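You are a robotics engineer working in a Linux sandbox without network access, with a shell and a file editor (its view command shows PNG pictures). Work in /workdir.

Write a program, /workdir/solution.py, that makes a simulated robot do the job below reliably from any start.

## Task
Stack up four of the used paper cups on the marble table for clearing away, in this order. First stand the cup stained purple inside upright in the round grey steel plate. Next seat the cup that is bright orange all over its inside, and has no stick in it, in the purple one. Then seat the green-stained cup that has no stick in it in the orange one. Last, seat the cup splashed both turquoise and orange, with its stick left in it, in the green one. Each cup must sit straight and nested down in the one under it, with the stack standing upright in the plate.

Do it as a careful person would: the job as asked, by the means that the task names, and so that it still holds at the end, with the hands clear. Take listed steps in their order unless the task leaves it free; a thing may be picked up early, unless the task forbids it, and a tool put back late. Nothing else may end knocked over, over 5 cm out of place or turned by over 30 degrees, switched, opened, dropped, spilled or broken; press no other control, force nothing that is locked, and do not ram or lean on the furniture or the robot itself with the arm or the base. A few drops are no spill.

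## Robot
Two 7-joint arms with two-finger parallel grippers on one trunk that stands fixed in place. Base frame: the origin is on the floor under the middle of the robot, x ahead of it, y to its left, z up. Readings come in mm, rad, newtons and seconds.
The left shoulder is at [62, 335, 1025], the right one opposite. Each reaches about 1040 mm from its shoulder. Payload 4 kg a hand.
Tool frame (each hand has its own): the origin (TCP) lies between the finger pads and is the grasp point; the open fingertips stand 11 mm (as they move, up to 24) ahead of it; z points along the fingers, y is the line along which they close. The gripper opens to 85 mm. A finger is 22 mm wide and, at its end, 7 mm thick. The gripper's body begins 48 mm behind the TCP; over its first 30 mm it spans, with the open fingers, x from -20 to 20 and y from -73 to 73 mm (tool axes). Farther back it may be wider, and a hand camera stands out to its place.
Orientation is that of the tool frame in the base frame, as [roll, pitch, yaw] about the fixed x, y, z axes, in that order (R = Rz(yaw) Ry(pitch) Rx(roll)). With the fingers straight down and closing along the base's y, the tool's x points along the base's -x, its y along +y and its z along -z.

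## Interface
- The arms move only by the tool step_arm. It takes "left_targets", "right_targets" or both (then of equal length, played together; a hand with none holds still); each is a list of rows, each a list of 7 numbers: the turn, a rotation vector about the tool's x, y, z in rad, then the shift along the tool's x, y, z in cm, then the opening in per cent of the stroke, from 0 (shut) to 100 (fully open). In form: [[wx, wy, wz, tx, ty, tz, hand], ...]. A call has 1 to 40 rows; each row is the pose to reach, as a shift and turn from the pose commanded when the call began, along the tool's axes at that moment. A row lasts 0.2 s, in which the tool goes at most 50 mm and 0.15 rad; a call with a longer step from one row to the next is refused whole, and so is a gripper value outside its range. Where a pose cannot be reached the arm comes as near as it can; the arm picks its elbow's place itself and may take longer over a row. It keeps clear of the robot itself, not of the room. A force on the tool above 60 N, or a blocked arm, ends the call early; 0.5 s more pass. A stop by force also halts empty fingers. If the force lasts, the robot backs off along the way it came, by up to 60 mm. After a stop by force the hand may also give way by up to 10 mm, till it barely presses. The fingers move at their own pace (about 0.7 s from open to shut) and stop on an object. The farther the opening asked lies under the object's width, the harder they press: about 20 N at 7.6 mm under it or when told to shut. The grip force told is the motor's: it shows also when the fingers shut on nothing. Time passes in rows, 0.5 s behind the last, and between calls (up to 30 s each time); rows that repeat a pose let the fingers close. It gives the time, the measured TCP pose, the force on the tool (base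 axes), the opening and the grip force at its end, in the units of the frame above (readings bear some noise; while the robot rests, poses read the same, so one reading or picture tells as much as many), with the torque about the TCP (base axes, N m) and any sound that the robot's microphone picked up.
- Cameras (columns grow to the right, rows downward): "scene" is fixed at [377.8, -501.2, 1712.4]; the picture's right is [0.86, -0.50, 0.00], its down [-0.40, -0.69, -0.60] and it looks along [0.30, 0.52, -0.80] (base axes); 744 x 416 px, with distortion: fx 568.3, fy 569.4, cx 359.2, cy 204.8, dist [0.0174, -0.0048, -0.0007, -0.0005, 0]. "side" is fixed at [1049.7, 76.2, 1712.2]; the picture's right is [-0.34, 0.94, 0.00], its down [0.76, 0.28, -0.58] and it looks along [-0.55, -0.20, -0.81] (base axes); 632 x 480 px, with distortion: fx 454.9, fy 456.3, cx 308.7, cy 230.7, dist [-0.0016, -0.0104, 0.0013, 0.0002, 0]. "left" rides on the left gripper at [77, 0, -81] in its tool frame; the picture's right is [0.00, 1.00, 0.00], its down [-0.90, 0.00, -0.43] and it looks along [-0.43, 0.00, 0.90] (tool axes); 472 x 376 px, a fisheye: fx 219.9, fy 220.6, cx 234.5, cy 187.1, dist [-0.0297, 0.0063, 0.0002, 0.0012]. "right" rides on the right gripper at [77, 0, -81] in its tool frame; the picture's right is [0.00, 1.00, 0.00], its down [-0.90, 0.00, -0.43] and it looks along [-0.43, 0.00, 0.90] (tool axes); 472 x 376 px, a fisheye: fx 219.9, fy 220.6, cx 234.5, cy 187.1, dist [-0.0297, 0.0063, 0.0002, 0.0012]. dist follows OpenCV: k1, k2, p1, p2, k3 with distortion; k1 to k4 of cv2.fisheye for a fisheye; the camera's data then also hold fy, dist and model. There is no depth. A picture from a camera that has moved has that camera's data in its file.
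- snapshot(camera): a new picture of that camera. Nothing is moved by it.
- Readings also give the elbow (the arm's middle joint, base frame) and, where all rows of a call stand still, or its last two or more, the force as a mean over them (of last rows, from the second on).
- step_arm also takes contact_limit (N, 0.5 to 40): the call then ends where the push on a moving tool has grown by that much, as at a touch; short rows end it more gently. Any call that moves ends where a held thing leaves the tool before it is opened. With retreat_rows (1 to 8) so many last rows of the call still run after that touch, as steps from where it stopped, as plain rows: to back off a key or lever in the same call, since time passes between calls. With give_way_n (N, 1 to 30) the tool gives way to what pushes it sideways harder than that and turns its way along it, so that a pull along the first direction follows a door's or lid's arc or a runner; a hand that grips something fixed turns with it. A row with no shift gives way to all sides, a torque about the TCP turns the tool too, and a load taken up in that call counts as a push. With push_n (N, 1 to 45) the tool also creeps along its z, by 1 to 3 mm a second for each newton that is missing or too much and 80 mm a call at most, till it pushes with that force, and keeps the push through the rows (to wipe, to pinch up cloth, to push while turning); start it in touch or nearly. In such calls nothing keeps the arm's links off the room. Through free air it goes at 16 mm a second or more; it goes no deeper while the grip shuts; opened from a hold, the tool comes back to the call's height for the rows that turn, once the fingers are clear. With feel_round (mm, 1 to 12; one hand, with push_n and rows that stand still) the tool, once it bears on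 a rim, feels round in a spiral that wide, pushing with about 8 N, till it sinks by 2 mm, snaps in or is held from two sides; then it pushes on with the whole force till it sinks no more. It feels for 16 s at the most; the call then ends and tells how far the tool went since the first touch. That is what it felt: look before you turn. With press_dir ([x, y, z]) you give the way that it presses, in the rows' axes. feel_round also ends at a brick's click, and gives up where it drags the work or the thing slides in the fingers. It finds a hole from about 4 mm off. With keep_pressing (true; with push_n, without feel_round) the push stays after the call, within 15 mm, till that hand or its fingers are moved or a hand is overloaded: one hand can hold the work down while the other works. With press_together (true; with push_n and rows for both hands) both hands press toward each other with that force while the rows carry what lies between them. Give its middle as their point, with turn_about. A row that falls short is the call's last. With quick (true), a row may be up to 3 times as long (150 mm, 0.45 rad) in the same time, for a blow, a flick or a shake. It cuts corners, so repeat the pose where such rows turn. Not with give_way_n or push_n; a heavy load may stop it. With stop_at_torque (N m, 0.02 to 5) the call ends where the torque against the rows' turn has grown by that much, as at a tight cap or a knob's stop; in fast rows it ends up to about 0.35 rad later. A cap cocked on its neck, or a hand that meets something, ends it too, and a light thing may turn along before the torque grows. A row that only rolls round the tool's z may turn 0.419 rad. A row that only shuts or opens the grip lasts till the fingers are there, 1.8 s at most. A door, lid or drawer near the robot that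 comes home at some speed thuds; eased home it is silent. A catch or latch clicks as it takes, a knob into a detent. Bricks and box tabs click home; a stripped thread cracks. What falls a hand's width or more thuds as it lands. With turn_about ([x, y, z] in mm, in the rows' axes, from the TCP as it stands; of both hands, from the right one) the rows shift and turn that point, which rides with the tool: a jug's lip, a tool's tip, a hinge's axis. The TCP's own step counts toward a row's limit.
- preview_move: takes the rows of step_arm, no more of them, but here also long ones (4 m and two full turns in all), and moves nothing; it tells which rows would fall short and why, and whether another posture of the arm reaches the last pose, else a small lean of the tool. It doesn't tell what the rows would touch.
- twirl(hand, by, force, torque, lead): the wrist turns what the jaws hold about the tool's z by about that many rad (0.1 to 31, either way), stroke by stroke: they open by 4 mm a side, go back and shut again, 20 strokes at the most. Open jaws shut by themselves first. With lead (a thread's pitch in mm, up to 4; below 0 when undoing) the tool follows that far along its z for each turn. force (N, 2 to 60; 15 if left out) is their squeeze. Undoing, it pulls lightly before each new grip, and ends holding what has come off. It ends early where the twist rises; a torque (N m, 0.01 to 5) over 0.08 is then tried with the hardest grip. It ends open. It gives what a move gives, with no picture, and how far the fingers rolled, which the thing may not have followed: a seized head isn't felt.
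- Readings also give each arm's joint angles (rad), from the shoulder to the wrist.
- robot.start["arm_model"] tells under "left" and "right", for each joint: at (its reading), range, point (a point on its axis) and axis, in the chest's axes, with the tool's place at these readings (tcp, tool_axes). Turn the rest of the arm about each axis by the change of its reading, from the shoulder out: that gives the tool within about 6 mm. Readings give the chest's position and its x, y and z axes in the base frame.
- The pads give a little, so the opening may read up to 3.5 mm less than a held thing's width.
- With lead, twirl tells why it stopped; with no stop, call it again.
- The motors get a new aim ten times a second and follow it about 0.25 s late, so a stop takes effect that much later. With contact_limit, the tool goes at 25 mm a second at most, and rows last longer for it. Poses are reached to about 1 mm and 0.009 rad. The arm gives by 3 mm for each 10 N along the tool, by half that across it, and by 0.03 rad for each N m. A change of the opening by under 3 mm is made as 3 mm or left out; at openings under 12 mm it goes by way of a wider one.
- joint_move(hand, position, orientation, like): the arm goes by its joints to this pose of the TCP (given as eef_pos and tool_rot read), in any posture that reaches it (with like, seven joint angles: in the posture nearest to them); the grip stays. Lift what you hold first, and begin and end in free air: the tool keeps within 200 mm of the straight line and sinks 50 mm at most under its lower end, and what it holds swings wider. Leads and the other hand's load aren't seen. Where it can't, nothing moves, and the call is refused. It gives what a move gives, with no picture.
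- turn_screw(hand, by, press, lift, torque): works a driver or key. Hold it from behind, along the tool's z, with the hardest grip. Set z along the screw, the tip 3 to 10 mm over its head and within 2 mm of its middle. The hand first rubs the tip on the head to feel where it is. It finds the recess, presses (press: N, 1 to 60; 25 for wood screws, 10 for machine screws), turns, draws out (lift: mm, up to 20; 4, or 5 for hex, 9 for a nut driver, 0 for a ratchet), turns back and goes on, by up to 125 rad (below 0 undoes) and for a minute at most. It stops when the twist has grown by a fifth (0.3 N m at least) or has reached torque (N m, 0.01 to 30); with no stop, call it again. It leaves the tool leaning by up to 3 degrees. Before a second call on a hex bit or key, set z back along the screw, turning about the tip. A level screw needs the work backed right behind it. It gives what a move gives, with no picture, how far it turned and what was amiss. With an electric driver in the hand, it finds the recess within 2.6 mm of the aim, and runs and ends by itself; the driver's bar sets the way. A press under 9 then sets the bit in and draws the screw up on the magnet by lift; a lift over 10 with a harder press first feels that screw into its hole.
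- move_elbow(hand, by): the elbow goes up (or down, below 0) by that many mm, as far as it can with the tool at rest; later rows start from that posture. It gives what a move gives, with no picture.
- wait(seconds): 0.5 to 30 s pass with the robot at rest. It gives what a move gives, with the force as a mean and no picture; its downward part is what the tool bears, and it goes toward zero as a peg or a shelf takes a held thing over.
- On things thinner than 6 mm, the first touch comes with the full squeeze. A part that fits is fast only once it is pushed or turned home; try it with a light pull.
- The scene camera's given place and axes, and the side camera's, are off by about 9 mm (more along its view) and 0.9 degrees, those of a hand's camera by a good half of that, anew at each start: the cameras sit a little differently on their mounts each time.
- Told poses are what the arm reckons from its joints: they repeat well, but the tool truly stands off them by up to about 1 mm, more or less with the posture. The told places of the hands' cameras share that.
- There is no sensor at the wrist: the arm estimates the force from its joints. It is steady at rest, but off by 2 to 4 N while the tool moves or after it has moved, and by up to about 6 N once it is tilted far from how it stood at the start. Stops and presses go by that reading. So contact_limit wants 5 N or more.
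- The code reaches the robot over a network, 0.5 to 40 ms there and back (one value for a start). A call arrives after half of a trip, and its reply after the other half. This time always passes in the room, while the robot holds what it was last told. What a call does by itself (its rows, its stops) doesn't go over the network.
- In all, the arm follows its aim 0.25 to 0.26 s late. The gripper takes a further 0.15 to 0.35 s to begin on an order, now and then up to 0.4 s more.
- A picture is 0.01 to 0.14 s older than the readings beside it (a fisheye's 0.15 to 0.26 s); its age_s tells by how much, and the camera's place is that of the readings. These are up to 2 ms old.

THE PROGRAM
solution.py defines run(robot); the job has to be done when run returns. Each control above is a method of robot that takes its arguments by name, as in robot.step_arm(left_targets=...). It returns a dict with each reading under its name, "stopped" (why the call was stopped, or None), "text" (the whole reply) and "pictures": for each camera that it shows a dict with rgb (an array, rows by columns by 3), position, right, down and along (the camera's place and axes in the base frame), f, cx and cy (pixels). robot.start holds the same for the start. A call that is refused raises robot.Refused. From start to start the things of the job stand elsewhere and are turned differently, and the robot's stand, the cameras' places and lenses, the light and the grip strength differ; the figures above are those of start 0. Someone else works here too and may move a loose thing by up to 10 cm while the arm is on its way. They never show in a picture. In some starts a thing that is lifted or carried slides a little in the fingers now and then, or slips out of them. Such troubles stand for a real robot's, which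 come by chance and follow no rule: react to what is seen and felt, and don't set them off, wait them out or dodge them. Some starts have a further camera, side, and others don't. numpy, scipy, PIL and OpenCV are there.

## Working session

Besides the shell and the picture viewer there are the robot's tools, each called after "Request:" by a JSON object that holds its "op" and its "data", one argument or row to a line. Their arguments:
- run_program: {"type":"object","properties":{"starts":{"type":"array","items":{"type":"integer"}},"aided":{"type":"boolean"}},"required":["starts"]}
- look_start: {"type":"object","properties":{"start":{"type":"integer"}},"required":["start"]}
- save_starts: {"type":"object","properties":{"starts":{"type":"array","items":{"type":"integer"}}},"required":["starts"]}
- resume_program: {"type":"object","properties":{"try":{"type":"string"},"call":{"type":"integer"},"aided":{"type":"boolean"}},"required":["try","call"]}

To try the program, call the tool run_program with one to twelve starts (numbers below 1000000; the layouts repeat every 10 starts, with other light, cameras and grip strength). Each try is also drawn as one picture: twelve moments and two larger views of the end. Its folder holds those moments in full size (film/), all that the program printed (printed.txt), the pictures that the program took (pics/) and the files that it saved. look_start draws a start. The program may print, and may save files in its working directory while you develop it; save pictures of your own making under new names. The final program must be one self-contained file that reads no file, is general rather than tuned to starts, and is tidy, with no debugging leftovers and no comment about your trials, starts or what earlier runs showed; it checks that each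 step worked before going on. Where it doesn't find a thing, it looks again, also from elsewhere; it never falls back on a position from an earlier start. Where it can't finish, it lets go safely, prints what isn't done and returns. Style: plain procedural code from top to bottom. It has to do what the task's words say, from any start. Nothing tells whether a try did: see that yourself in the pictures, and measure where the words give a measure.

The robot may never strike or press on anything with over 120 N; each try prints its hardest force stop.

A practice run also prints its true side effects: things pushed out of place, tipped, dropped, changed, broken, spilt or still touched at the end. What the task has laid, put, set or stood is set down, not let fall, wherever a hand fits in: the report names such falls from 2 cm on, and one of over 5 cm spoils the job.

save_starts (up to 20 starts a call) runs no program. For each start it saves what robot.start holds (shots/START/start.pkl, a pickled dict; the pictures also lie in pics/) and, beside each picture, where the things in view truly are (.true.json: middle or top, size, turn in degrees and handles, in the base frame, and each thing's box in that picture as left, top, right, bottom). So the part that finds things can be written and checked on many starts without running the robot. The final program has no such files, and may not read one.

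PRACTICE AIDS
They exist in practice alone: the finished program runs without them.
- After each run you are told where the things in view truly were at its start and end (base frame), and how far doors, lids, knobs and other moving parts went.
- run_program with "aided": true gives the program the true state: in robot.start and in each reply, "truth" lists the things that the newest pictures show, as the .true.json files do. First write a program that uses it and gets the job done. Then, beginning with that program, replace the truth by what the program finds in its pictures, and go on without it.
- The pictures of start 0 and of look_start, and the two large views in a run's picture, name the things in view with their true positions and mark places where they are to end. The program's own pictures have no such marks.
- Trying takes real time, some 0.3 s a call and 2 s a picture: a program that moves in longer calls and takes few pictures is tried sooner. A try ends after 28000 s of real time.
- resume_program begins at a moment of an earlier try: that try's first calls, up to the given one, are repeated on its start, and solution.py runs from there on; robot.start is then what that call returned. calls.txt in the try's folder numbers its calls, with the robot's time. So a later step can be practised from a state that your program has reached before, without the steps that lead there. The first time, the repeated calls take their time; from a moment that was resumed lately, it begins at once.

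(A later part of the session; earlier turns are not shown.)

```bash
cd /workdir && sed -n 331,800p solution.py
```

```text
def stain_mismatch(cup, kind):
    return float(np.abs(cup['stains'] - kind['stains']) @ [1, 1, 1, 0.5, 1, 3])


def mismatch(cup, kind):
    """How unlike the wanted kind this cup is, by its stains and by its stick."""
    stick = cup['sticks'].max()
    wrong_stick = {None: 0, False: stick - 0.5, True: 0.7 - stick}[kind['stick']]
    return stain_mismatch(cup, kind) + 2 * max(wrong_stick, 0)


def looks_like(cup, kind):
    return stain_mismatch(cup, kind) < 0.8 and kind is min(CUPS, key=lambda other: mismatch(cup, other))


def find_plate(views, z):
    """The middle of the round grey plate, or None."""
    best, best_merit = None, 0.3
    for view in views:
        points, ring, _ = ring_map(view, z, PLATE, 3.0)
        for centre, score in peaks(points, ring, 0.1, 8):
            colour, free = sample(view, centre + spokes(60)[:, None] * PLATE * np.array([[0.4], [0.55], [0.7], [0.85], [1.15]]))
            light, inner, outer = colour.mean(-1), free[:, :4], free[:, 4]
            if inner.mean() > 0.15 and outer.mean() > 0.3:
                tone = np.median(light[:, :4][inner])
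                grey = (saturation(colour) < 0.2) & (np.abs(light - tone) < 0.2) & (0.2 < tone < 0.75)
                merit = score * (grey[:, :4][inner].mean() * np.mean(light[outer, 4] > tone + 0.08)) ** 2
                if merit > best_merit:
                    best, best_merit = centre, merit
    return best


def skin_marks(view, log_img, points):
    """The steps in brightness and tint along and round a cup's inside."""
    tones = pick(log_img, project(view, points))
    light = tones.mean(-1, keepdims=True)
    tones = np.concatenate([light, 2 * (tones - light)], -1)
    steps = [tones[:, 2:] - tones[:, :-2], (np.roll(tones, 1, 0) - np.roll(tones, -1, 0))[:, 1:-1]]
    return np.tanh(np.stack(steps, -1) / 0.08)


def track_cup(hold, view):
    """The place and axis of the cup in the fingers, by matching its inside with the view taken as it was gripped."""
    first, centre = hold['view'], hold['centre']
    depth = np.append(np.linspace(0, DEEP, 24), np.full(12, DEEP))
    radius = np.append(np.linspace(RIM - 1, FOOT - 1, 24), np.linspace(FOOT - 2.5, 4, 12))
    skin = spokes(96)[:, None] * radius[:, None] - depth[:, None] * UP
    free = sample(first, centre + skin)[1][:, 1:-1]
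    carried = view['tool'] @ first['tool'].T
    spread, slide = np.array([4, 4, 4, 0.15, 0.15, 0.1]), hold['slide']

    def placed(slide, points):
        return view['tcp'] + (centre - first['tcp'] + slide[:3] + points @ turn(slide[3:]).T) @ carried.T

    def misfit(slide):
        return np.append((skin_marks(view, now, placed(slide, skin))[free] - wanted).ravel() / 0.25, slide / spread)

    def slopes(slide):
        return np.stack([(misfit(slide + d) - misfit(slide - d)) / (2 * d.sum()) for d in np.diag(spread / 10)], 1)

    for blur in (3, 1.2):
        before, now = (cv2.GaussianBlur(np.log(v['img'] + 0.08), (0, 0), blur) for v in (first, view))
        wanted = skin_marks(first, before, centre + skin)[free]
        slide = least_squares(misfit, slide, slopes, loss='cauchy', x_scale=spread, max_nfev=25).x
    match = np.corrcoef(skin_marks(view, now, placed(slide, skin))[free].ravel(), wanted.ravel())[0, 1]
    if not match > 0.3:
        return None
    hold['slide'] = slide
    return placed(slide, np.zeros(3)), carried @ turn(slide[3:]) @ UP


# ---------------------------------------------------------------- moving

def tool_pose(rig, hand='left'):
    read = rig['read']
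    return np.array(read[hand + '_eef_pos']), Rotation.from_euler('xyz', read[hand + '_tool_rot']).as_matrix()


def tool_axes(heading, tilt):
    """Fingers that close level and point down, tilted toward the heading, with the camera on the upper side."""
    ahead = np.array([np.cos(heading), np.sin(heading), 0.0])
    x, z = np.cos(tilt) * ahead + np.sin(tilt) * UP, np.sin(tilt) * ahead - np.cos(tilt) * UP
    return np.column_stack([x, np.cross(z, x), z])


def bearing(point):
    return float(np.arctan2(point[1] - SHOULDER[1], point[0] - SHOULDER[0]))


def stretch(point, axes):
    return float(np.linalg.norm(point - WRIST * axes[:, 2] - SHOULDER))


def least_tilt(point, heading):
    return next((t for t in np.arange(0.45, 1.1, 0.02) if stretch(point, tool_axes(heading, t)) < REACH), 1.1)


def facing(point):
    return tool_axes(bearing(point), least_tilt(point, bearing(point)))


def move(rig, point, axes=None, step=30.0, hand='left', **options):
    """Go straight to this pose, in rows of the given length, and come to rest. Tell whether it was reached."""
    start, start_axes = tool_pose(rig, hand)
    axes = start_axes if axes is None else axes
    shift, spin = start_axes.T @ (point - start), Rotation.from_matrix(start_axes.T @ axes).as_rotvec()
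    count = int(min(max(np.linalg.norm(shift) / step, np.linalg.norm(spin) / 0.1) + 1, 38))
    shares = np.append(np.arange(1, count + 1) / count, [1, 1])
    rows = [np.concatenate([spin * share, shift * share / 10, [rig['opening'] * 100 / OPEN]]).tolist() for share in shares]
    try:
        rig['read'] = rig['robot'].step_arm(**{hand + '_targets': rows}, **options)
    except rig['robot'].Refused:
        return False
    end, end_axes = tool_pose(rig, hand)
    return (not rig['read']['stopped'] and np.linalg.norm(end - point) < 6
            and Rotation.from_matrix(end_axes.T @ axes).magnitude() < 0.05)


def rise(rig, z):
    """Go straight up to this height, unless the hand is there already."""
    tcp = tool_pose(rig)[0]
    return tcp[2] > z - 3 or move(rig, at_height(tcp, z), step=20)


def set_fingers(rig, opening):
    rig['opening'] = opening
    rig['read'] = rig['robot'].step_arm(left_targets=[[0, 0, 0, 0, 0, 0, opening * 100 / OPEN]] * 2)


def close_gently(rig, width):
    """Close until the pads press lightly and steadily: a full squeeze would crush a paper cup, a bare touch lets them chatter."""
    for under in (4.6, 7.8, 11.0):
        set_fingers(rig, width - under)
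        first = rig['read']['left_grasp_force']
        rig['read'] = rig['robot'].wait(seconds=0.5)
        if min(first, rig['read']['left_grasp_force']) > 4.5:
            return True
    return False


def holding(rig):
    return rig['opening'] < OPEN and rig['read']['left_grasp_force'] > 1


def shoot(rig):
    return (rig['robot'].snapshot(camera='left')['pictures']['left'], *tool_pose(rig), rig['read']['left_opening'])


def look(rig):
    return make_view(rig['mount'], *shoot(rig))


def travel_height(rig):
    """The TCP's height at which a held cup clears the other cups, their sticks and the stack."""
    return max([rig['level'] + 45] + [top[2] + 18 for top in rig['stack']]) + TALL + GRIP_ABOVE_RIM


def obstacles(rig, own, with_stack):
    """Points on the rims of the other cups and where their sticks may stand, and on the cup's own stick."""
    points = [np.zeros((1, 3))]
    for cup in rig['cups']:
        if cup is not own:
            points.append(cup['centre'] + spokes(24) * RIM)
            if cup['sticks'].max() > 0.55:
                points.append(cup['centre'] + spokes(24) * (RIM + 12) + 25 * UP)
    if with_stack:
        points += [top + spokes(24) * RIM for top in rig['stack']]
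    return np.vstack(points)


def choose_heading(point, top, points, tilt=None):
    """The heading and tilt that keep the hand at this point farthest from the obstacles, and within reach up to top."""
    options = []
    for swing in np.radians(np.arange(-60, 61, 5)):
        heading, high = bearing(point) + swing, at_height(point, top)
        lean = tilt or least_tilt(high, heading)
        local = (points - point) @ tool_axes(heading, lean)
        gap = np.linalg.norm(np.maximum(np.abs(local[:, None] - HAND_BOXES[:, :3]) - HAND_BOXES[:, 3:], 0), axis=-1).min()
        beyond = max(stretch(high, tool_axes(heading, lean)) - REACH, 0)
        options.append((min(gap, 18) - 8 * abs(swing) - 15 * lean - 2 * beyond, heading, lean))
    return max(options)[1:]


# ---------------------------------------------------------------- the steps of the job

def take_stock(rig, views):
    """Find the cups on the table and the plate in these views, and tell which cup is which."""
    views = [without_cups(view, *rig['stack']) for view in views]
    rig['cups'] = standing_cups(same_rims(views, rig['level']))
    for kind in CUPS[len(rig['stack']):]:
        likely = [cup for cup in rig['cups'] if looks_like(cup, kind) and mismatch(cup, kind) < 0.8]
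        if likely:
            min(likely, key=lambda cup: mismatch(cup, kind))['kind'] = kind
    plate = find_plate(views, rig['level'] - TALL + PLATE_TALL)
    rig['plate'] = rig['plate'] if plate is None else plate
    return rig['plate'] is not None and all(cup_of(rig, kind) for kind in CUPS[len(rig['stack']):])


def cup_of(rig, kind):
    return next((cup for cup in rig['cups'] if cup.get('kind') is kind), None)


def visit(rig, lookouts):
    shots = []
    for point in lookouts:
        rise(rig, min(travel_height(rig), point[2]))
        move(rig, point, facing(point), step=40)
        shots.append(shoot(rig))
    return shots


def survey(rig):
    """Look over the table, and from further places if something is missing."""
    shots = visit(rig, LOOKOUTS)
    if rig['mount'] is None:
        rig['mount'] = calibrate([shot[0] for shot in shots])
        for _ in range(2):
            groups = same_rims([make_view(rig['mount'], *shot) for shot in shots], rig['level'])
            rig['level'] = rim_level(groups, rig['level'])
    views = [make_view(rig['mount'], *shot) for shot in shots]
    if not take_stock(rig, views):
        take_stock(rig, views + [make_view(rig['mount'], *shot) for shot in visit(rig, MORE_LOOKOUTS)])


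def find_again(rig, view, cup):
    """Bring the cup's place up to date from this view, also if it has been moved. Tell whether it was seen."""
    others = [other['centre'] for other in rig['cups'] if other is not cup] + rig['stack']
    rims = [rim for rim in find_rims(view, rig['level'])
            if looks_like(rim, cup['kind']) and rim['visible'] > 0.5 and apart(rim['centre'], cup['centre']) < 160
            and all(apart(rim['centre'], other) > 30 for other in others)]
    if rims:
        rim = min(rims, key=lambda rim: apart(rim['centre'], cup['centre']))
        cup.update(centre=rim['centre'], radius=rim['radius'], sticks=rim['sticks'] if cup['kind']['stick'] else cup['sticks'])
    return bool(rims)


def grip_axes(rig, cup):
    """How to hold the hand for this cup, with a tilt that also reaches over the plate."""
    points = obstacles(rig, cup, True)
    if cup['kind']['stick']:
        stick = spokes(48)[cup['sticks'].argmax()]
        points = np.vstack([points, cup['centre'] + [RIM * stick, (RIM + 6) * stick + 13 * UP, (RIM + 12) * stick + 26 * UP]])
    top = travel_height(rig)
    heading, tilt = choose_heading(cup['centre'] + GRIP_ABOVE_RIM * UP, top, points)
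    return heading, max(tilt, least_tilt(at_height(rig['plate'], top), bearing(rig['plate'])))


def reach_for(rig, cup):
    """Bring the open fingers down round the cup's rim, looking at it again at every stage. Give the hand's tilt."""
    stage = 0
    for _ in range(14):
        if stage == 0:
            heading, tilt = grip_axes(rig, cup)
            rise(rig, travel_height(rig))
        aimed = cup['centre']
        point = at_height(aimed, [travel_height(rig), aimed[2] + 36, aimed[2] + GRIP_ABOVE_RIM][stage])
        pace = [dict(step=40), dict(step=20), dict(step=5, contact_limit=8)][stage]
        arrived = move(rig, point, tool_axes(heading, tilt), **pace)
        if not find_again(rig, look(rig), cup):
            if stage == 0:
                return None
            stage = 0
        elif apart(cup['centre'], aimed) > [20, 12, 12][stage] or (stage == 2 and not arrived):
            stage = 0
        elif stage == 2:
            return tilt
        elif stage == 0 or apart(cup['centre'], tool_pose(rig)[0]) < 3:
            stage += 1
    return None


def grip_cup(rig, centre, kind):
    """Close on the cup between the fingers, which centres it between them, and note how it stands there."""
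    if close_gently(rig, kind['width']):
        view = look(rig)
        rim = fit_rim(view, centre)
        if rim and looks_like(rim, kind) and apart(rim['centre'], view['tcp']) < 9:
            across = view['tool'][:, 1]
            return dict(view=view, centre=centre - across * (across @ (centre - view['tcp'])), slide=np.zeros(6))
    set_fingers(rig, OPEN)
    return None


def draw_clear(rig, cup):
    """Draw the cup out from under the sticks of any cup that stands close by."""
    tcp = tool_pose(rig)[0]
    others = np.array([other['centre'] for other in rig['cups'] if other is not cup] + rig['stack'] + [np.zeros(3)])
    if min(apart(other, tcp) for other in others) < 2 * RIM + 25:
        away = max(spokes(36) * 24, key=lambda shift: min(apart(other, tcp + shift) for other in others))
        if move(rig, tcp + 4 * UP, step=4):
            move(rig, tcp + 6 * UP + away, step=8)


def lift_cup(rig):
    """Tell whether the cup came up high enough to be carried over the others."""
    if holding(rig):
        rise(rig, travel_height(rig))
    return holding(rig) and tool_pose(rig)[0][2] > travel_height(rig) - 15


def find_seat(rig, view, cup, centre):
    """Bring the places of the plate and the stack up to date, looking past the cup. Tell whether its seat was seen."""
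    view = without_cups(view, centre, *[other['centre'] for other in rig['cups'] if other is not cup])
    plate = find_plate([without_cups(view, *rig['stack'])], rig['plate'][2])
    if plate is not None and apart(plate, rig['plate']) < 160:
        rig['plate'] = plate
    if not rig['stack']:
        return rig['plate'] is plate
    top, kind = rig['stack'][-1], CUPS[len(rig['stack']) - 1]
    rims = [rim['centre'] for rim in find_rims(view, top[2])
            if looks_like(rim, kind) and rim['visible'] > 0.3 and apart(rim['centre'], rig['plate']) < 130]
    if rims:
        seen = min(rims, key=lambda place: apart(place, top))
        middle = seen if apart(seen, top) > 4 else (seen + top) / 2
        rig['stack'] = [at_height(middle, place[2]) for place in rig['stack']]
    return bool(rims)


def seat_place(rig):
    """Where the held cup's rim would be if it went as deep as it possibly can."""
    return rig['stack'][-1] + NESTED_LEAST * UP if rig['stack'] else at_height(rig['plate'], rig['level'])


def carry_to_seat(rig, cup, hold, tilt):
    """Stop short of the seat, where the camera sees it past the cup. Give the pose that seats the cup upright."""
    for short in 55 + 90 * tilt + np.array([0, 0, 30, -25, 30]):
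        seat, top = seat_place(rig), travel_height(rig)
        heading, _ = choose_heading(seat, top, obstacles(rig, cup, False), tilt)
        move(rig, at_height(seat, top) - short * tool_axes(heading, 0)[:, 0], tool_axes(heading, tilt), step=25)
        if not holding(rig):
            return None
        view = look(rig)
        centre, axis = track_cup(hold, view) or (view['tcp'] - GRIP_ABOVE_RIM * UP, UP)
        if find_seat(rig, view, cup, centre) and apart(seat_place(rig), seat) < 25:
            for share in (1, 0.5, 0):
                upright = turn(share * np.cross(axis, UP))
                middle = upright @ (centre - axis * TALL / 2 - view['tcp'])
                point = seat_place(rig) - UP * TALL / 2 - middle
                if share == 0 or stretch(point + 70 * UP, upright @ view['tool']) < REACH + 18:
                    return point, upright @ view['tool']
    return None


def in_seat(rig, view, cup, centre):
    """Tell whether the cup is as deep as it should be, and neither the plate nor the stack shows off to one side of it."""
    find_seat(rig, view, cup, centre)
    if rig['stack']:
        top = rig['stack'][-1]
        return (apart(centre, top) < 20 and apart(centre, rig['plate']) < PLATE - FOOT
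                and NESTED_LEAST - 2.5 < centre[2] - top[2] < NESTED_MOST)
    return apart(centre, rig['plate']) < 30 and abs(centre[2] - rig['level']) < 10


def lower_cup(rig, cup, hold, point, axes):
    """Lower the cup into its seat until it bears. Give its place and axis if it got there."""
    deepest = seat_place(rig)[2]
    move(rig, at_height(point, tool_pose(rig)[0][2]), axes, step=20)
    if not (holding(rig) and move(rig, point + (TALL - NESTED_LEAST + 10) * UP, axes, step=15)):
        return None
    for further in (0, 7):
        move(rig, point - further * UP, axes, step=4, contact_limit=8)
        if not holding(rig):
            return None
        view = look(rig)
        centre, axis = track_cup(hold, view) or (view['tcp'] - GRIP_ABOVE_RIM * UP, UP)
        if centre[2] > deepest - further + 2:
            return (centre, axis) if in_seat(rig, view, cup, centre) else None
    return None


def seat_cup(rig, cup, hold, tilt):
    """Lift the cup, carry it and lower it into its seat, afresh if it misses. Give its place and axis there."""
    draw_clear(rig, cup)
    for _ in range(3):
        pose = carry_to_seat(rig, cup, hold, tilt) if lift_cup(rig) else None
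        seated = lower_cup(rig, cup, hold, *pose) if pose else None
        if seated or not pose:
            return seated
    return None


def let_go(rig, hold, seated):
    """Open the fingers, and give the place and axis at which the cup comes to rest."""
    set_fingers(rig, OPEN)
    return track_cup(hold, look(rig)) or seated


def put_back(rig, hold):
    """Stand a cup that can't be seated back where it was taken from."""
    tcp, axes = hold['view']['tcp'], hold['view']['tool']
    rise(rig, travel_height(rig))
    move(rig, at_height(tcp, travel_height(rig)), axes, step=25)
    move(rig, tcp - 2 * UP, axes, step=4, contact_limit=8)
    set_fingers(rig, OPEN)


def look_down_on(rig, kind, centre):
    """Rise clear of this place, farther if need be, until a rim of this kind is seen there. Give the view and the rim."""
    for height in (75, 115, 155):
        rise(rig, centre[2] + height)
        view = look(rig)
        for rim in find_rims(view, centre[2]):
            if looks_like(rim, kind) and apart(rim['centre'], centre) < 20:
                return view, rim
    return None, None


def after_slip(rig, cup):
    """Expect a cup that has slipped out below the hand. If it fell into the stack, give its place and axis there."""
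    set_fingers(rig, OPEN)
    cup['centre'] = at_height(tool_pose(rig)[0], rig['level'])
    if not rig['stack'] or apart(cup['centre'], seat_place(rig)) > RIM:
        return None
    view, rim = look_down_on(rig, cup['kind'], seat_place(rig) + 12 * UP)
    return rim and (view['pos'] + rim['ray'] * cup['radius'] / rim['radius'], UP)


def ease_in(rig, kind, centre, axis):
    """Take a cup that has stuck part way by its rim again, ease it out a little, twist it and press it home."""
    for twist in (0.3, -0.3):
        if not rig['stack'] or (centre[2] - rig['stack'][-1][2] < NESTED_SNUG and lean_of(axis) < 0.1):
            break
        rise(rig, centre[2] + 30)
        move(rig, centre + 30 * UP, step=15)
        hold = grip_cup(rig, centre, kind) if move(rig, centre + GRIP_ABOVE_RIM * UP, step=5, contact_limit=8) else None
        if hold is None:
            break
        tcp, axes = tool_pose(rig)
        axes = turn(twist * UP) @ turn(np.cross(axis, UP)) @ axes
        move(rig, tcp + 10 * UP, axes, step=3)
        move(rig, seat_place(rig) + GRIP_ABOVE_RIM * UP, axes, step=3, contact_limit=8)
        centre, axis = let_go(rig, hold, (centre, axis))
    return centre


def check_top(rig, cup, centre):
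    """See from above that the cup stands in its seat. If so, count it to the stack."""
    view, rim = look_down_on(rig, cup['kind'], centre)
    if rim is None or not in_seat(rig, view, cup, rim['centre']):
        return False
    rig['stack'] = [at_height(rim['centre'], place[2]) for place in rig['stack']] + [rim['centre']]
    rig['cups'] = [other for other in rig['cups'] if other is not cup]
    return True


def stack_cup(rig, kind):
    """One attempt at fetching this cup and seating it. Tell whether it now tops the stack."""
    cup = cup_of(rig, kind)
    tilt = reach_for(rig, cup) if cup and rig['plate'] is not None else None
    if tilt is None:
        survey(rig)
        return False
    hold = grip_cup(rig, cup['centre'], kind)
    if hold is None:
        return False
    seated = seat_cup(rig, cup, hold, tilt)
    if seated:
        seated = let_go(rig, hold, seated)
    elif holding(rig):
        put_back(rig, hold)
        survey(rig)
    else:
        seated = after_slip(rig, cup)
    return bool(seated) and check_top(rig, cup, ease_in(rig, kind, *seated))


def get_ready(rig):
    """Take the right hand out of the way, and bring the left one's camera over the table."""
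    angles = Rotation.from_matrix(facing(LOOKOUTS[0])).as_euler('xyz')
```

```bash
cd /workdir && sed -n 798,830p solution.py; cmp solution.py main_v4_unaided10.py && echo "identical to the tested version"; grep -n "truth\|open(\|import pickle\|imwrite" solution.py; ls runs/016 2>/dev/null | head; ls runs | tail -15
```

```text
def get_ready(rig):
    """Take the right hand out of the way, and bring the left one's camera over the table."""
    angles = Rotation.from_matrix(facing(LOOKOUTS[0])).as_euler('xyz')
    for _ in range(3):
        if move(rig, RIGHT_HAND_REST, hand='right'):
            break
    try:
        rig['read'] = rig['robot'].joint_move(hand='left', position=LOOKOUTS[0].tolist(), orientation=angles.tolist())
    except rig['robot'].Refused:
        rise(rig, LOOKOUTS[0][2])
    return move(rig, LOOKOUTS[0], facing(LOOKOUTS[0]))


def run(robot):
    rig = dict(robot=robot, read=robot.start, opening=OPEN, mount=None, level=RIM_LEVEL_GUESS, cups=[], plate=None, stack=[])
    if not get_ready(rig):
        print('Nothing is stacked: the left hand does not get over the table.')
        return
    survey(rig)
    for kind in CUPS:
        if not any(stack_cup(rig, kind) for _ in range(6)):
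            break
    rise(rig, travel_height(rig))
    left = [kind['name'] for kind in CUPS[len(rig['stack']):]]
    if rig['plate'] is None:
        print('The plate was not found.')
    print('Not stacked: ' + ', '.join(left) + '.' if left else 'All four cups are nested in the plate.')
identical to the tested version
014_start69
014_start70
014_start71
015_start42
015_start61
016_start1000
016_start1001
016_start1002
016_start1003
016_start1004
016_start1005
016_start1006
016_start1007
016_start1008
016_start1009
```

Request:
{"op": "run_program", "data": {
  "starts": [20310,41721,53932,77143,128354,260565,391776,504987,733198,918409],
  "aided": false
}}

```text
start 20310: the program ran to its end; ended at 157 s after 99 calls; force stops 0; side effects: none; picture: runs/017_start20310/film.png
truly, at the start (base frame, mm): purple-stained paper cup middle [793.0, -83.0, 892.0], turned -90.0 degrees; steel plate middle [793.0, 78.0, 861.0], turned -4.0 degrees; orange-stained paper cup middle [655.0, -268.0, 892.0], turned 133.0 degrees; cup purple top [793.0, -84.0, 856.0], turned -90.0 degrees; mint-stained paper cup middle [691.0, -134.0, 892.0], turned 114.0 degrees; cup orange top [655.0, -268.0, 856.0], turned 133.0 degrees; two-tone paper cup middle [570.0, -40.0, 892.0], turned -90.0 degrees; cup front top [691.0, -134.0, 857.0], turned 114.0 degrees; mint-stained stirring stick middle [572.0, -55.0, 910.0], turned -60.0 degrees; scale tare button middle [694.0, 315.0, 869.0], slid to -0.0 (shut 0.0, open 2.0)
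truly, at the end (base frame, mm): purple-stained paper cup middle [796.0, 78.0, 896.0], turned -94.0 degrees; steel plate middle [793.0, 78.0, 861.0], turned -4.0 degrees; orange-stained paper cup middle [795.0, 78.0, 916.0], turned 158.0 degrees; cup purple top [796.0, 77.0, 860.0], turned -94.0 degrees; mint-stained paper cup middle [795.0, 78.0, 946.0], turned 132.0 degrees; cup orange top [796.0, 77.0, 881.0], turned 158.0 degrees; two-tone paper cup middle [795.0, 79.0, 973.0], turned -72.0 degrees; cup front top [796.0, 78.0, 912.0], turned 132.0 degrees; mint-stained stirring stick middle [802.0, 65.0, 991.0], turned -42.0 degrees; clear bottle cap middle [960.0, 78.0, 957.0], turned -90.0 degrees; peach-stained stirring stick middle [942.0, -13.0, 930.0], turned 78.0 degrees; clear bottle middle [960.0, 78.0, 906.0], turned -90.0 degrees; marbled stirring stick middle [841.0, -124.0, 906.0], turned 157.0 degrees; white-tipped stirring stick middle [854.0, -116.0, 896.0], turned 142.0 degrees; pink-stained paper cup middle [853.0, -124.0, 892.0], turned -90.0 degrees; peach-stained paper cup middle [962.0, -40.0, 892.0], turned -90.0 degrees
truly, parts that move: scale tare button slides from 0 (shut) to 2 (open) mm: -0 at the start, -0 to -0 on the way, -0 at the end
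All four cups are nested in the plate.

start 41721: the program ran to its end; ended at 153 s after 97 calls; force stops 0; side effects: none; picture: runs/017_start41721/film.png
truly, at the start (base frame, mm): purple-stained paper cup middle [743.0, 17.0, 892.0], turned -90.0 degrees; steel plate middle [698.0, 211.0, 860.0], turned -24.0 degrees; orange-stained paper cup middle [543.0, -146.0, 892.0], turned 88.0 degrees; cup purple top [743.0, 16.0, 856.0], turned -90.0 degrees; mint-stained paper cup middle [625.0, -35.0, 892.0], turned -160.0 degrees; cup orange top [543.0, -146.0, 856.0], turned 88.0 degrees; two-tone paper cup middle [520.0, 60.0, 892.0], turned -90.0 degrees; cup front top [625.0, -35.0, 857.0], turned -160.0 degrees; mint-stained stirring stick middle [522.0, 45.0, 910.0], turned -60.0 degrees; scale tare button middle [644.0, 415.0, 869.0], slid to -0.0 (shut 0.0, open 2.0)
truly, at the end (base frame, mm): purple-stained paper cup middle [701.0, 214.0, 895.0], turned -74.0 degrees; steel plate middle [698.0, 211.0, 860.0], turned -24.0 degrees; orange-stained paper cup middle [701.0, 214.0, 920.0], turned 127.0 degrees; cup purple top [701.0, 214.0, 859.0], turned -74.0 degrees; mint-stained paper cup middle [702.0, 214.0, 951.0], turned -139.0 degrees; cup orange top [701.0, 214.0, 885.0], turned 127.0 degrees; two-tone paper cup middle [702.0, 214.0, 975.0], turned -69.0 degrees; cup front top [702.0, 214.0, 916.0], turned -139.0 degrees; mint-stained stirring stick middle [709.0, 199.0, 992.0], turned -44.0 degrees; clear bottle cap middle [910.0, 178.0, 957.0], turned -90.0 degrees; peach-stained stirring stick middle [892.0, 87.0, 930.0], turned 78.0 degrees; clear bottle middle [910.0, 178.0, 906.0], turned -90.0 degrees; scale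 tare button middle [644.0, 415.0, 869.0], slid to -0.0 (shut 0.0, open 2.0); marbled stirring stick middle [791.0, -24.0, 906.0], turned 157.0 degrees; white-tipped stirring stick middle [804.0, -16.0, 896.0], turned 142.0 degrees; pink-stained paper cup middle [803.0, -24.0, 892.0], turned -90.0 degrees
truly, parts that move: scale tare button slides from 0 (shut) to 2 (open) mm: -0 at the start, -0 to -0 on the way, -0 at the end
All four cups are nested in the plate.

start 53932: the program ran to its end; ended at 157 s after 102 calls; force stops 0; side effects: none; picture: runs/017_start53932/film.png
truly, at the start (base frame, mm): purple-stained paper cup middle [693.0, 17.0, 892.0], turned -90.0 degrees; steel plate middle [552.0, 270.0, 860.0], turned -9.0 degrees; orange-stained paper cup middle [516.0, -130.0, 892.0], turned 51.0 degrees; cup purple top [693.0, 16.0, 856.0], turned -90.0 degrees; mint-stained paper cup middle [595.0, -16.0, 892.0], turned -90.0 degrees; cup orange top [516.0, -130.0, 856.0], turned 51.0 degrees; two-tone paper cup middle [470.0, 60.0, 892.0], turned -90.0 degrees; cup front top [594.0, -16.0, 857.0], turned -90.0 degrees; mint-stained stirring stick middle [472.0, 45.0, 910.0], turned -60.0 degrees; cream-stained stirring stick middle [709.0, -115.0, 903.0], turned 179.0 degrees; cream-stained paper cup middle [721.0, -120.0, 892.0], turned -90.0 degrees; yellow-stained stirring stick middle [775.0, -121.0, 929.0], turned -83.0 degrees; pink coaster mould middle [710.0, -340.0, 857.0], turned -90.0 degrees; marbled stirring stick middle [741.0, -24.0, 906.0], turned 157.0 degrees; split stirring stick middle [782.0, -99.0, 899.0], turned 161.0 degrees; broken stirring stick middle [781.0, -106.0, 893.0], turned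 179.0 degrees
truly, at the end (base frame, mm): purple-stained paper cup middle [552.0, 271.0, 895.0], turned -75.0 degrees; steel plate middle [552.0, 270.0, 860.0], turned -9.0 degrees; orange-stained paper cup middle [551.0, 271.0, 920.0], turned 83.0 degrees; cup purple top [552.0, 271.0, 859.0], turned -75.0 degrees; mint-stained paper cup middle [552.0, 271.0, 949.0], turned -69.0 degrees; cup orange top [551.0, 271.0, 884.0], turned 83.0 degrees; two-tone paper cup middle [551.0, 272.0, 976.0], turned -64.0 degrees; cup front top [552.0, 271.0, 914.0], turned -69.0 degrees; mint-stained stirring stick middle [560.0, 259.0, 994.0], turned -35.0 degrees; scale tare button middle [594.0, 415.0, 869.0], slid to -0.0 (shut 0.0, open 2.0); scale middle [680.0, 470.0, 859.0], turned -90.0 degrees; clear bottle cap middle [860.0, 178.0, 957.0], turned -90.0 degrees; peach-stained stirring stick middle [842.0, 87.0, 930.0], turned 78.0 degrees; clear bottle middle [860.0, 178.0, 906.0], turned -90.0 degrees; marbled stirring stick middle [741.0, -24.0, 906.0], turned 157.0 degrees; white-tipped stirring stick middle [754.0, -16.0, 896.0], turned 142.0 degrees
truly, parts that move: scale tare button slides from 0 (shut) to 2 (open) mm: -0 at the start, -0 to -0 on the way, -0 at the end
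All four cups are nested in the plate.

start 77143: the program ran to its end; ended at 154 s after 97 calls; force stops 0; side effects: none; picture: runs/017_start77143/film.png
truly, at the start (base frame, mm): purple-stained paper cup middle [743.0, 17.0, 892.0], turned -90.0 degrees; steel plate middle [528.0, 226.0, 860.0], turned 157.0 degrees; orange-stained paper cup middle [587.0, -245.0, 892.0], turned 164.0 degrees; cup purple top [743.0, 16.0, 856.0], turned -90.0 degrees; mint-stained paper cup middle [623.0, -47.0, 892.0], turned -1.0 degrees; cup orange top [587.0, -245.0, 856.0], turned 164.0 degrees; two-tone paper cup middle [520.0, 60.0, 892.0], turned -90.0 degrees; cup front top [623.0, -47.0, 857.0], turned -1.0 degrees; mint-stained stirring stick middle [522.0, 45.0, 910.0], turned -60.0 degrees; cream-stained stirring stick middle [759.0, -115.0, 903.0], turned 179.0 degrees; cream-stained paper cup middle [771.0, -120.0, 892.0], turned -90.0 degrees
truly, at the end (base frame, mm): purple-stained paper cup middle [529.0, 229.0, 895.0], turned -78.0 degrees; steel plate middle [528.0, 226.0, 860.0], turned 157.0 degrees; orange-stained paper cup middle [528.0, 229.0, 919.0], turned -163.0 degrees; cup purple top [528.0, 229.0, 859.0], turned -78.0 degrees; mint-stained paper cup middle [529.0, 230.0, 948.0], turned 19.0 degrees; cup orange top [528.0, 229.0, 884.0], turned -163.0 degrees; two-tone paper cup middle [529.0, 230.0, 974.0], turned -71.0 degrees; cup front top [528.0, 229.0, 913.0], turned 19.0 degrees; mint-stained stirring stick middle [535.0, 215.0, 992.0], turned -46.0 degrees; scale tare button middle [644.0, 415.0, 869.0], slid to -0.0 (shut 0.0, open 2.0); scale middle [730.0, 470.0, 859.0], turned -90.0 degrees; clear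 bottle cap middle [910.0, 178.0, 957.0], turned -90.0 degrees; marbled stirring stick middle [791.0, -24.0, 906.0], turned 157.0 degrees; white-tipped stirring stick middle [804.0, -16.0, 896.0], turned 142.0 degrees; peach-stained stirring stick middle [892.0, 87.0, 930.0], turned 78.0 degrees; pink-stained paper cup middle [803.0, -24.0, 892.0], turned -90.0 degrees
truly, parts that move: scale tare button slides from 0 (shut) to 2 (open) mm: -0 at the start, -0 to -0 on the way, -0 at the end
All four cups are nested in the plate.

start 128354: the program ran to its end; ended at 163 s after 110 calls; force stops 0; side effects: none; picture: runs/017_start128354/film.png
truly, at the start (base frame, mm): purple-stained paper cup middle [743.0, -83.0, 892.0], turned -90.0 degrees; steel plate middle [712.0, 78.0, 860.0], turned -92.0 degrees; orange-stained paper cup middle [568.0, -264.0, 892.0], turned 13.0 degrees; cup purple top [743.0, -84.0, 856.0], turned -90.0 degrees; mint-stained paper cup middle [644.0, -116.0, 892.0], turned -90.0 degrees; cup orange top [568.0, -264.0, 856.0], turned 13.0 degrees; two-tone paper cup middle [520.0, -40.0, 892.0], turned -90.0 degrees; cup front top [644.0, -116.0, 857.0], turned -90.0 degrees; mint-stained stirring stick middle [522.0, -55.0, 910.0], turned -60.0 degrees
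truly, at the end (base frame, mm): purple-stained paper cup middle [717.0, 79.0, 895.0], turned -84.0 degrees; steel plate middle [712.0, 78.0, 860.0], turned -92.0 degrees; orange-stained paper cup middle [716.0, 79.0, 918.0], turned 44.0 degrees; cup purple top [717.0, 79.0, 859.0], turned -84.0 degrees; mint-stained paper cup middle [716.0, 79.0, 947.0], turned -74.0 degrees; cup orange top [716.0, 79.0, 883.0], turned 44.0 degrees; two-tone paper cup middle [716.0, 79.0, 973.0], turned -72.0 degrees; cup front top [717.0, 79.0, 913.0], turned -74.0 degrees; mint-stained stirring stick middle [722.0, 65.0, 991.0], turned -42.0 degrees; clear bottle cap middle [910.0, 78.0, 957.0], turned -90.0 degrees; peach-stained stirring stick middle [892.0, -13.0, 930.0], turned 78.0 degrees; clear bottle middle [910.0, 78.0, 906.0], turned -90.0 degrees; marbled stirring stick middle [791.0, -124.0, 906.0], turned 157.0 degrees; white-tipped stirring stick middle [804.0, -116.0, 896.0], turned 142.0 degrees; pink-stained paper cup middle [803.0, -124.0, 892.0], turned -90.0 degrees; peach-stained paper cup middle [912.0, -40.0, 892.0], turned -90.0 degrees
truly, parts that move: scale tare button slides from 0 (shut) to 2 (open) mm: -0 at the start, -0 to -0 on the way, -0 at the end
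All four cups are nested in the plate.

start 260565: the program ran to its end; ended at 151 s after 97 calls; force stops 0; side effects: none; picture: runs/017_start260565/film.png
truly, at the start (base frame, mm): purple-stained paper cup middle [743.0, -33.0, 892.0], turned -90.0 degrees; steel plate middle [687.0, 136.0, 860.0], turned -86.0 degrees; orange-stained paper cup middle [592.0, -228.0, 892.0], turned -87.0 degrees; cup purple top [743.0, -34.0, 856.0], turned -90.0 degrees; mint-stained paper cup middle [634.0, -87.0, 892.0], turned -124.0 degrees; cup orange top [592.0, -228.0, 856.0], turned -87.0 degrees; two-tone paper cup middle [520.0, 10.0, 892.0], turned -90.0 degrees; cup front top [634.0, -87.0, 857.0], turned -124.0 degrees; mint-stained stirring stick middle [522.0, -5.0, 910.0], turned -60.0 degrees; scale tare button middle [644.0, 365.0, 869.0], slid to -0.0 (shut 0.0, open 2.0); cream-stained stirring stick middle [759.0, -165.0, 903.0], turned 179.0 degrees; cream-stained paper cup middle [771.0, -169.0, 892.0], turned -90.0 degrees
truly, at the end (base frame, mm): purple-stained paper cup middle [688.0, 139.0, 895.0], turned -79.0 degrees; steel plate middle [687.0, 136.0, 860.0], turned -86.0 degrees; orange-stained paper cup middle [688.0, 139.0, 919.0], turned -59.0 degrees; cup purple top [688.0, 139.0, 859.0], turned -79.0 degrees; mint-stained paper cup middle [687.0, 139.0, 949.0], turned -106.0 degrees; cup orange top [688.0, 139.0, 884.0], turned -59.0 degrees; two-tone paper cup middle [687.0, 140.0, 976.0], turned -74.0 degrees; cup front top [687.0, 139.0, 915.0], turned -106.0 degrees; mint-stained stirring stick middle [693.0, 125.0, 993.0], turned -47.0 degrees; clear bottle cap middle [910.0, 128.0, 957.0], turned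 -90.0 degrees; peach-stained stirring stick middle [892.0, 37.0, 930.0], turned 78.0 degrees; clear bottle middle [910.0, 128.0, 906.0], turned -90.0 degrees; marbled stirring stick middle [791.0, -74.0, 906.0], turned 157.0 degrees; white-tipped stirring stick middle [804.0, -66.0, 896.0], turned 142.0 degrees; pink-stained paper cup middle [803.0, -74.0, 892.0], turned -90.0 degrees; scale tare button middle [644.0, 365.0, 869.0], slid to -0.0 (shut 0.0, open 2.0)
truly, parts that move: scale tare button slides from 0 (shut) to 2 (open) mm: -0 at the start, -0 to -0 on the way, -0 at the end
All four cups are nested in the plate.

start 391776: the program ran to its end; ended at 156 s after 97 calls; force stops 0; side effects: none; picture: runs/017_start391776/film.png
truly, at the start (base frame, mm): purple-stained paper cup middle [793.0, -33.0, 892.0], turned -90.0 degrees; steel plate middle [710.0, 173.0, 860.0], turned 163.0 degrees; orange-stained paper cup middle [627.0, -263.0, 892.0], turned -146.0 degrees; cup purple top [793.0, -34.0, 856.0], turned -90.0 degrees; mint-stained paper cup middle [635.0, -106.0, 892.0], turned -54.0 degrees; cup orange top [627.0, -263.0, 856.0], turned -146.0 degrees; two-tone paper cup middle [570.0, 10.0, 892.0], turned -90.0 degrees; cup front top [635.0, -106.0, 857.0], turned -54.0 degrees; mint-stained stirring stick middle [572.0, -5.0, 910.0], turned -60.0 degrees
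truly, at the end (base frame, mm): purple-stained paper cup middle [713.0, 173.0, 895.0], turned -78.0 degrees; steel plate middle [710.0, 173.0, 860.0], turned 163.0 degrees; orange-stained paper cup middle [713.0, 172.0, 919.0], turned -113.0 degrees; cup purple top [713.0, 172.0, 859.0], turned -78.0 degrees; mint-stained paper cup middle [713.0, 173.0, 948.0], turned -30.0 degrees; cup orange top [713.0, 172.0, 883.0], turned -113.0 degrees; two-tone paper cup middle [714.0, 174.0, 974.0], turned -72.0 degrees; cup front top [713.0, 173.0, 913.0], turned -30.0 degrees; mint-stained stirring stick middle [721.0, 160.0, 992.0], turned -41.0 degrees; clear bottle cap middle [960.0, 128.0, 957.0], turned -90.0 degrees; scale tare button middle [694.0, 365.0, 869.0], slid to -0.0 (shut 0.0, open 2.0); peach-stained stirring stick middle [942.0, 37.0, 930.0], turned 78.0 degrees; clear bottle middle [960.0, 128.0, 906.0], turned -90.0 degrees; marbled stirring stick middle [841.0, -74.0, 906.0], turned 157.0 degrees; white-tipped stirring stick middle [854.0, -66.0, 896.0], turned 142.0 degrees; scale middle [780.0, 420.0, 859.0], turned -90.0 degrees
truly, parts that move: scale tare button slides from 0 (shut) to 2 (open) mm: -0 at the start, -0 to -0 on the way, -0 at the end
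All four cups are nested in the plate.

start 504987: the program ran to its end; ended at 151 s after 97 calls; force stops 0; side effects: none; picture: runs/017_start504987/film.png
truly, at the start (base frame, mm): purple-stained paper cup middle [743.0, -33.0, 892.0], turned -90.0 degrees; steel plate middle [726.0, 197.0, 860.0], turned -124.0 degrees; orange-stained paper cup middle [668.0, -191.0, 892.0], turned 102.0 degrees; cup purple top [743.0, -34.0, 856.0], turned -90.0 degrees; mint-stained paper cup middle [625.0, -44.0, 892.0], turned -61.0 degrees; cup orange top [668.0, -191.0, 856.0], turned 102.0 degrees; two-tone paper cup middle [520.0, 10.0, 892.0], turned -90.0 degrees; cup front top [625.0, -44.0, 857.0], turned -61.0 degrees; mint-stained stirring stick middle [522.0, -5.0, 910.0], turned -60.0 degrees; scale tare button middle [644.0, 365.0, 869.0], slid to -0.0 (shut 0.0, open 2.0)
truly, at the end (base frame, mm): purple-stained paper cup middle [740.0, 197.0, 895.0], turned -66.0 degrees; steel plate middle [726.0, 197.0, 860.0], turned -124.0 degrees; orange-stained paper cup middle [740.0, 196.0, 919.0], turned 133.0 degrees; cup purple top [740.0, 196.0, 859.0], turned -66.0 degrees; mint-stained paper cup middle [741.0, 196.0, 948.0], turned -30.0 degrees; cup orange top [741.0, 196.0, 884.0], turned 133.0 degrees; two-tone paper cup middle [740.0, 196.0, 973.0], turned -68.0 degrees; cup front top [741.0, 196.0, 913.0], turned -30.0 degrees; mint-stained stirring stick middle [747.0, 181.0, 991.0], turned -44.0 degrees; clear bottle cap middle [910.0, 128.0, 957.0], turned -90.0 degrees; peach-stained stirring stick middle [892.0, 37.0, 930.0], turned 78.0 degrees; clear bottle middle [910.0, 128.0, 906.0], turned -90.0 degrees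; scale tare button middle [644.0, 365.0, 869.0], slid to -0.0 (shut 0.0, open 2.0); scale middle [730.0, 420.0, 859.0], turned -90.0 degrees; marbled stirring stick middle [791.0, -74.0, 906.0], turned 157.0 degrees; white-tipped stirring stick middle [804.0, -66.0, 896.0], turned 142.0 degrees
truly, parts that move: scale tare button slides from 0 (shut) to 2 (open) mm: -0 at the start, -0 to -0 on the way, -0 at the end
All four cups are nested in the plate.

start 733198: the program ran to its end; ended at 153 s after 97 calls; force stops 0; side effects: none; picture: runs/017_start733198/film.png
truly, at the start (base frame, mm): purple-stained paper cup middle [793.0, 17.0, 892.0], turned -90.0 degrees; steel plate middle [738.0, 233.0, 860.0], turned 69.0 degrees; orange-stained paper cup middle [652.0, -163.0, 892.0], turned -50.0 degrees; cup purple top [793.0, 16.0, 856.0], turned -90.0 degrees; mint-stained paper cup middle [695.0, -16.0, 892.0], turned -90.0 degrees; cup orange top [652.0, -163.0, 856.0], turned -50.0 degrees; two-tone paper cup middle [570.0, 60.0, 892.0], turned -90.0 degrees; cup front top [694.0, -16.0, 857.0], turned -90.0 degrees; mint-stained stirring stick middle [572.0, 45.0, 910.0], turned -60.0 degrees; cream-stained stirring stick middle [809.0, -115.0, 903.0], turned 179.0 degrees
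truly, at the end (base frame, mm): purple-stained paper cup middle [739.0, 242.0, 895.0], turned -70.0 degrees; steel plate middle [738.0, 233.0, 860.0], turned 69.0 degrees; orange-stained paper cup middle [739.0, 242.0, 919.0], turned -16.0 degrees; cup purple top [739.0, 241.0, 859.0], turned -70.0 degrees; mint-stained paper cup middle [739.0, 242.0, 947.0], turned -69.0 degrees; cup orange top [739.0, 241.0, 884.0], turned -16.0 degrees; two-tone paper cup middle [739.0, 242.0, 973.0], turned -68.0 degrees; cup front top [739.0, 242.0, 912.0], turned -69.0 degrees; mint-stained stirring stick middle [746.0, 228.0, 991.0], turned -39.0 degrees; clear bottle cap middle [960.0, 178.0, 957.0], turned -90.0 degrees; scale tare button middle [694.0, 415.0, 869.0], slid to -0.0 (shut 0.0, open 2.0); peach-stained stirring stick middle [942.0, 87.0, 930.0], turned 78.0 degrees; clear bottle middle [960.0, 178.0, 906.0], turned -90.0 degrees; scale middle [780.0, 470.0, 859.0], turned -90.0 degrees; marbled stirring stick middle [841.0, -24.0, 906.0], turned 157.0 degrees; white-tipped stirring stick middle [854.0, -16.0, 896.0], turned 142.0 degrees
truly, parts that move: scale tare button slides from 0 (shut) to 2 (open) mm: -0 at the start, -0 to -0 on the way, -0 at the end
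All four cups are nested in the plate.

start 918409: the program ran to its end; ended at 162 s after 104 calls; force stops 0; side effects: none; picture: runs/017_start918409/film.png
truly, at the start (base frame, mm): purple-stained paper cup middle [793.0, 17.0, 892.0], turned -90.0 degrees; steel plate middle [778.0, 236.0, 860.0], turned -151.0 degrees; orange-stained paper cup middle [595.0, -217.0, 892.0], turned -123.0 degrees; cup purple top [793.0, 16.0, 856.0], turned -90.0 degrees; mint-stained paper cup middle [675.0, 7.0, 892.0], turned -154.0 degrees; cup orange top [595.0, -216.0, 856.0], turned -123.0 degrees; two-tone paper cup middle [570.0, 60.0, 892.0], turned -90.0 degrees; cup front top [675.0, 7.0, 857.0], turned -154.0 degrees; mint-stained stirring stick middle [572.0, 45.0, 910.0], turned -60.0 degrees; scale tare button middle [694.0, 415.0, 869.0], slid to -0.0 (shut 0.0, open 2.0)
truly, at the end (base frame, mm): purple-stained paper cup middle [777.0, 240.0, 895.0], turned -75.0 degrees; steel plate middle [778.0, 236.0, 860.0], turned -151.0 degrees; orange-stained paper cup middle [777.0, 239.0, 918.0], turned -87.0 degrees; cup purple top [777.0, 239.0, 859.0], turned -75.0 degrees; mint-stained paper cup middle [776.0, 240.0, 946.0], turned -105.0 degrees; cup orange top [777.0, 239.0, 883.0], turned -87.0 degrees; two-tone paper cup middle [776.0, 240.0, 970.0], turned -69.0 degrees; cup front top [777.0, 240.0, 911.0], turned -105.0 degrees; mint-stained stirring stick middle [784.0, 227.0, 988.0], turned -38.0 degrees; clear bottle cap middle [960.0, 178.0, 957.0], turned -90.0 degrees; peach-stained stirring stick middle [942.0, 87.0, 930.0], turned 78.0 degrees; clear bottle middle [960.0, 178.0, 906.0], turned -90.0 degrees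; scale tare button middle [694.0, 415.0, 869.0], slid to -0.0 (shut 0.0, open 2.0); scale middle [780.0, 470.0, 859.0], turned -90.0 degrees; marbled stirring stick middle [841.0, -24.0, 906.0], turned 157.0 degrees; white-tipped stirring stick middle [854.0, -16.0, 896.0], turned 142.0 degrees
truly, parts that move: scale tare button slides from 0 (shut) to 2 (open) mm: -0 at the start, -0 to -0 on the way, -0 at the end
All four cups are nested in the plate.
```

```bash
cd /workdir && for s in 41721 20310 53932 128354 918409; do echo "== $s"; head -c 0 /dev/null; wc -l runs/017_start$s/calls.txt; done; head -40 runs/017_start128354/calls.txt | cut -c1-220; ls runs/017_start128354 runs/017_start128354/pics | head -60
```

```text
== 41721
97 runs/017_start41721/calls.txt
== 20310
99 runs/017_start20310/calls.txt
== 53932
102 runs/017_start53932/calls.txt
== 128354
110 runs/017_start128354/calls.txt
== 918409
104 runs/017_start918409/calls.txt
1 3.0 s step_arm
2 10.5 s joint_move
3 11.6 s step_arm
4 12.7 s step_arm
5 12.8 s snapshot
6 15.1 s step_arm
7 15.1 s snapshot
8 17.3 s step_arm
9 17.3 s snapshot
10 19.6 s step_arm
11 19.6 s snapshot
12 28.4 s step_arm
13 28.5 s snapshot
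14 30.7 s step_arm
15 30.7 s snapshot
16 33.3 s step_arm
17 33.3 s snapshot
18 35.4 s step_arm
19 36.4 s wait
20 36.4 s snapshot
21 37.8 s step_arm
22 39.5 s step_arm
23 41.6 s step_arm
24 44.4 s step_arm
25 44.4 s snapshot
26 47.2 s step_arm
27 48.9 s step_arm
28 53.6 s step_arm
29 53.6 s snapshot
30 55.1 s step_arm
31 55.1 s snapshot
32 57.4 s step_arm
33 57.4 s snapshot
34 59.3 s step_arm
35 62.2 s step_arm
36 62.3 s snapshot
37 64.5 s step_arm
38 64.6 s snapshot
39 67.1 s step_arm
40 67.1 s snapshot
runs/017_start128354:
calls.txt
film
film.png
pics
printed.txt
solution.py

runs/017_start128354/pics:
000_left.json
000_left.png
000_right.json
000_right.png
000_scene.json
000_scene.png
000_side.json
000_side.png
006_left.json
006_left.png
008_left.json
008_left.png
011_left.json
011_left.png
013_left.json
013_left.png
016_left.json
016_left.png
018_left.json
018_left.png
020_left.json
020_left.png
024_left.json
024_left.png
030_left.json
030_left.png
036_left.json
036_left.png
038_left.json
038_left.png
040_left.json
040_left.png
044_left.json
044_left.png
047_left.json
047_left.png
049_left.json
049_left.png
052_left.json
052_left.png
057_left.json
057_left.png
059_left.json
059_left.png
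062_left.json
062_left.png
064_left.json
064_left.png
068_left.json
068_left.png
072_left.json
```

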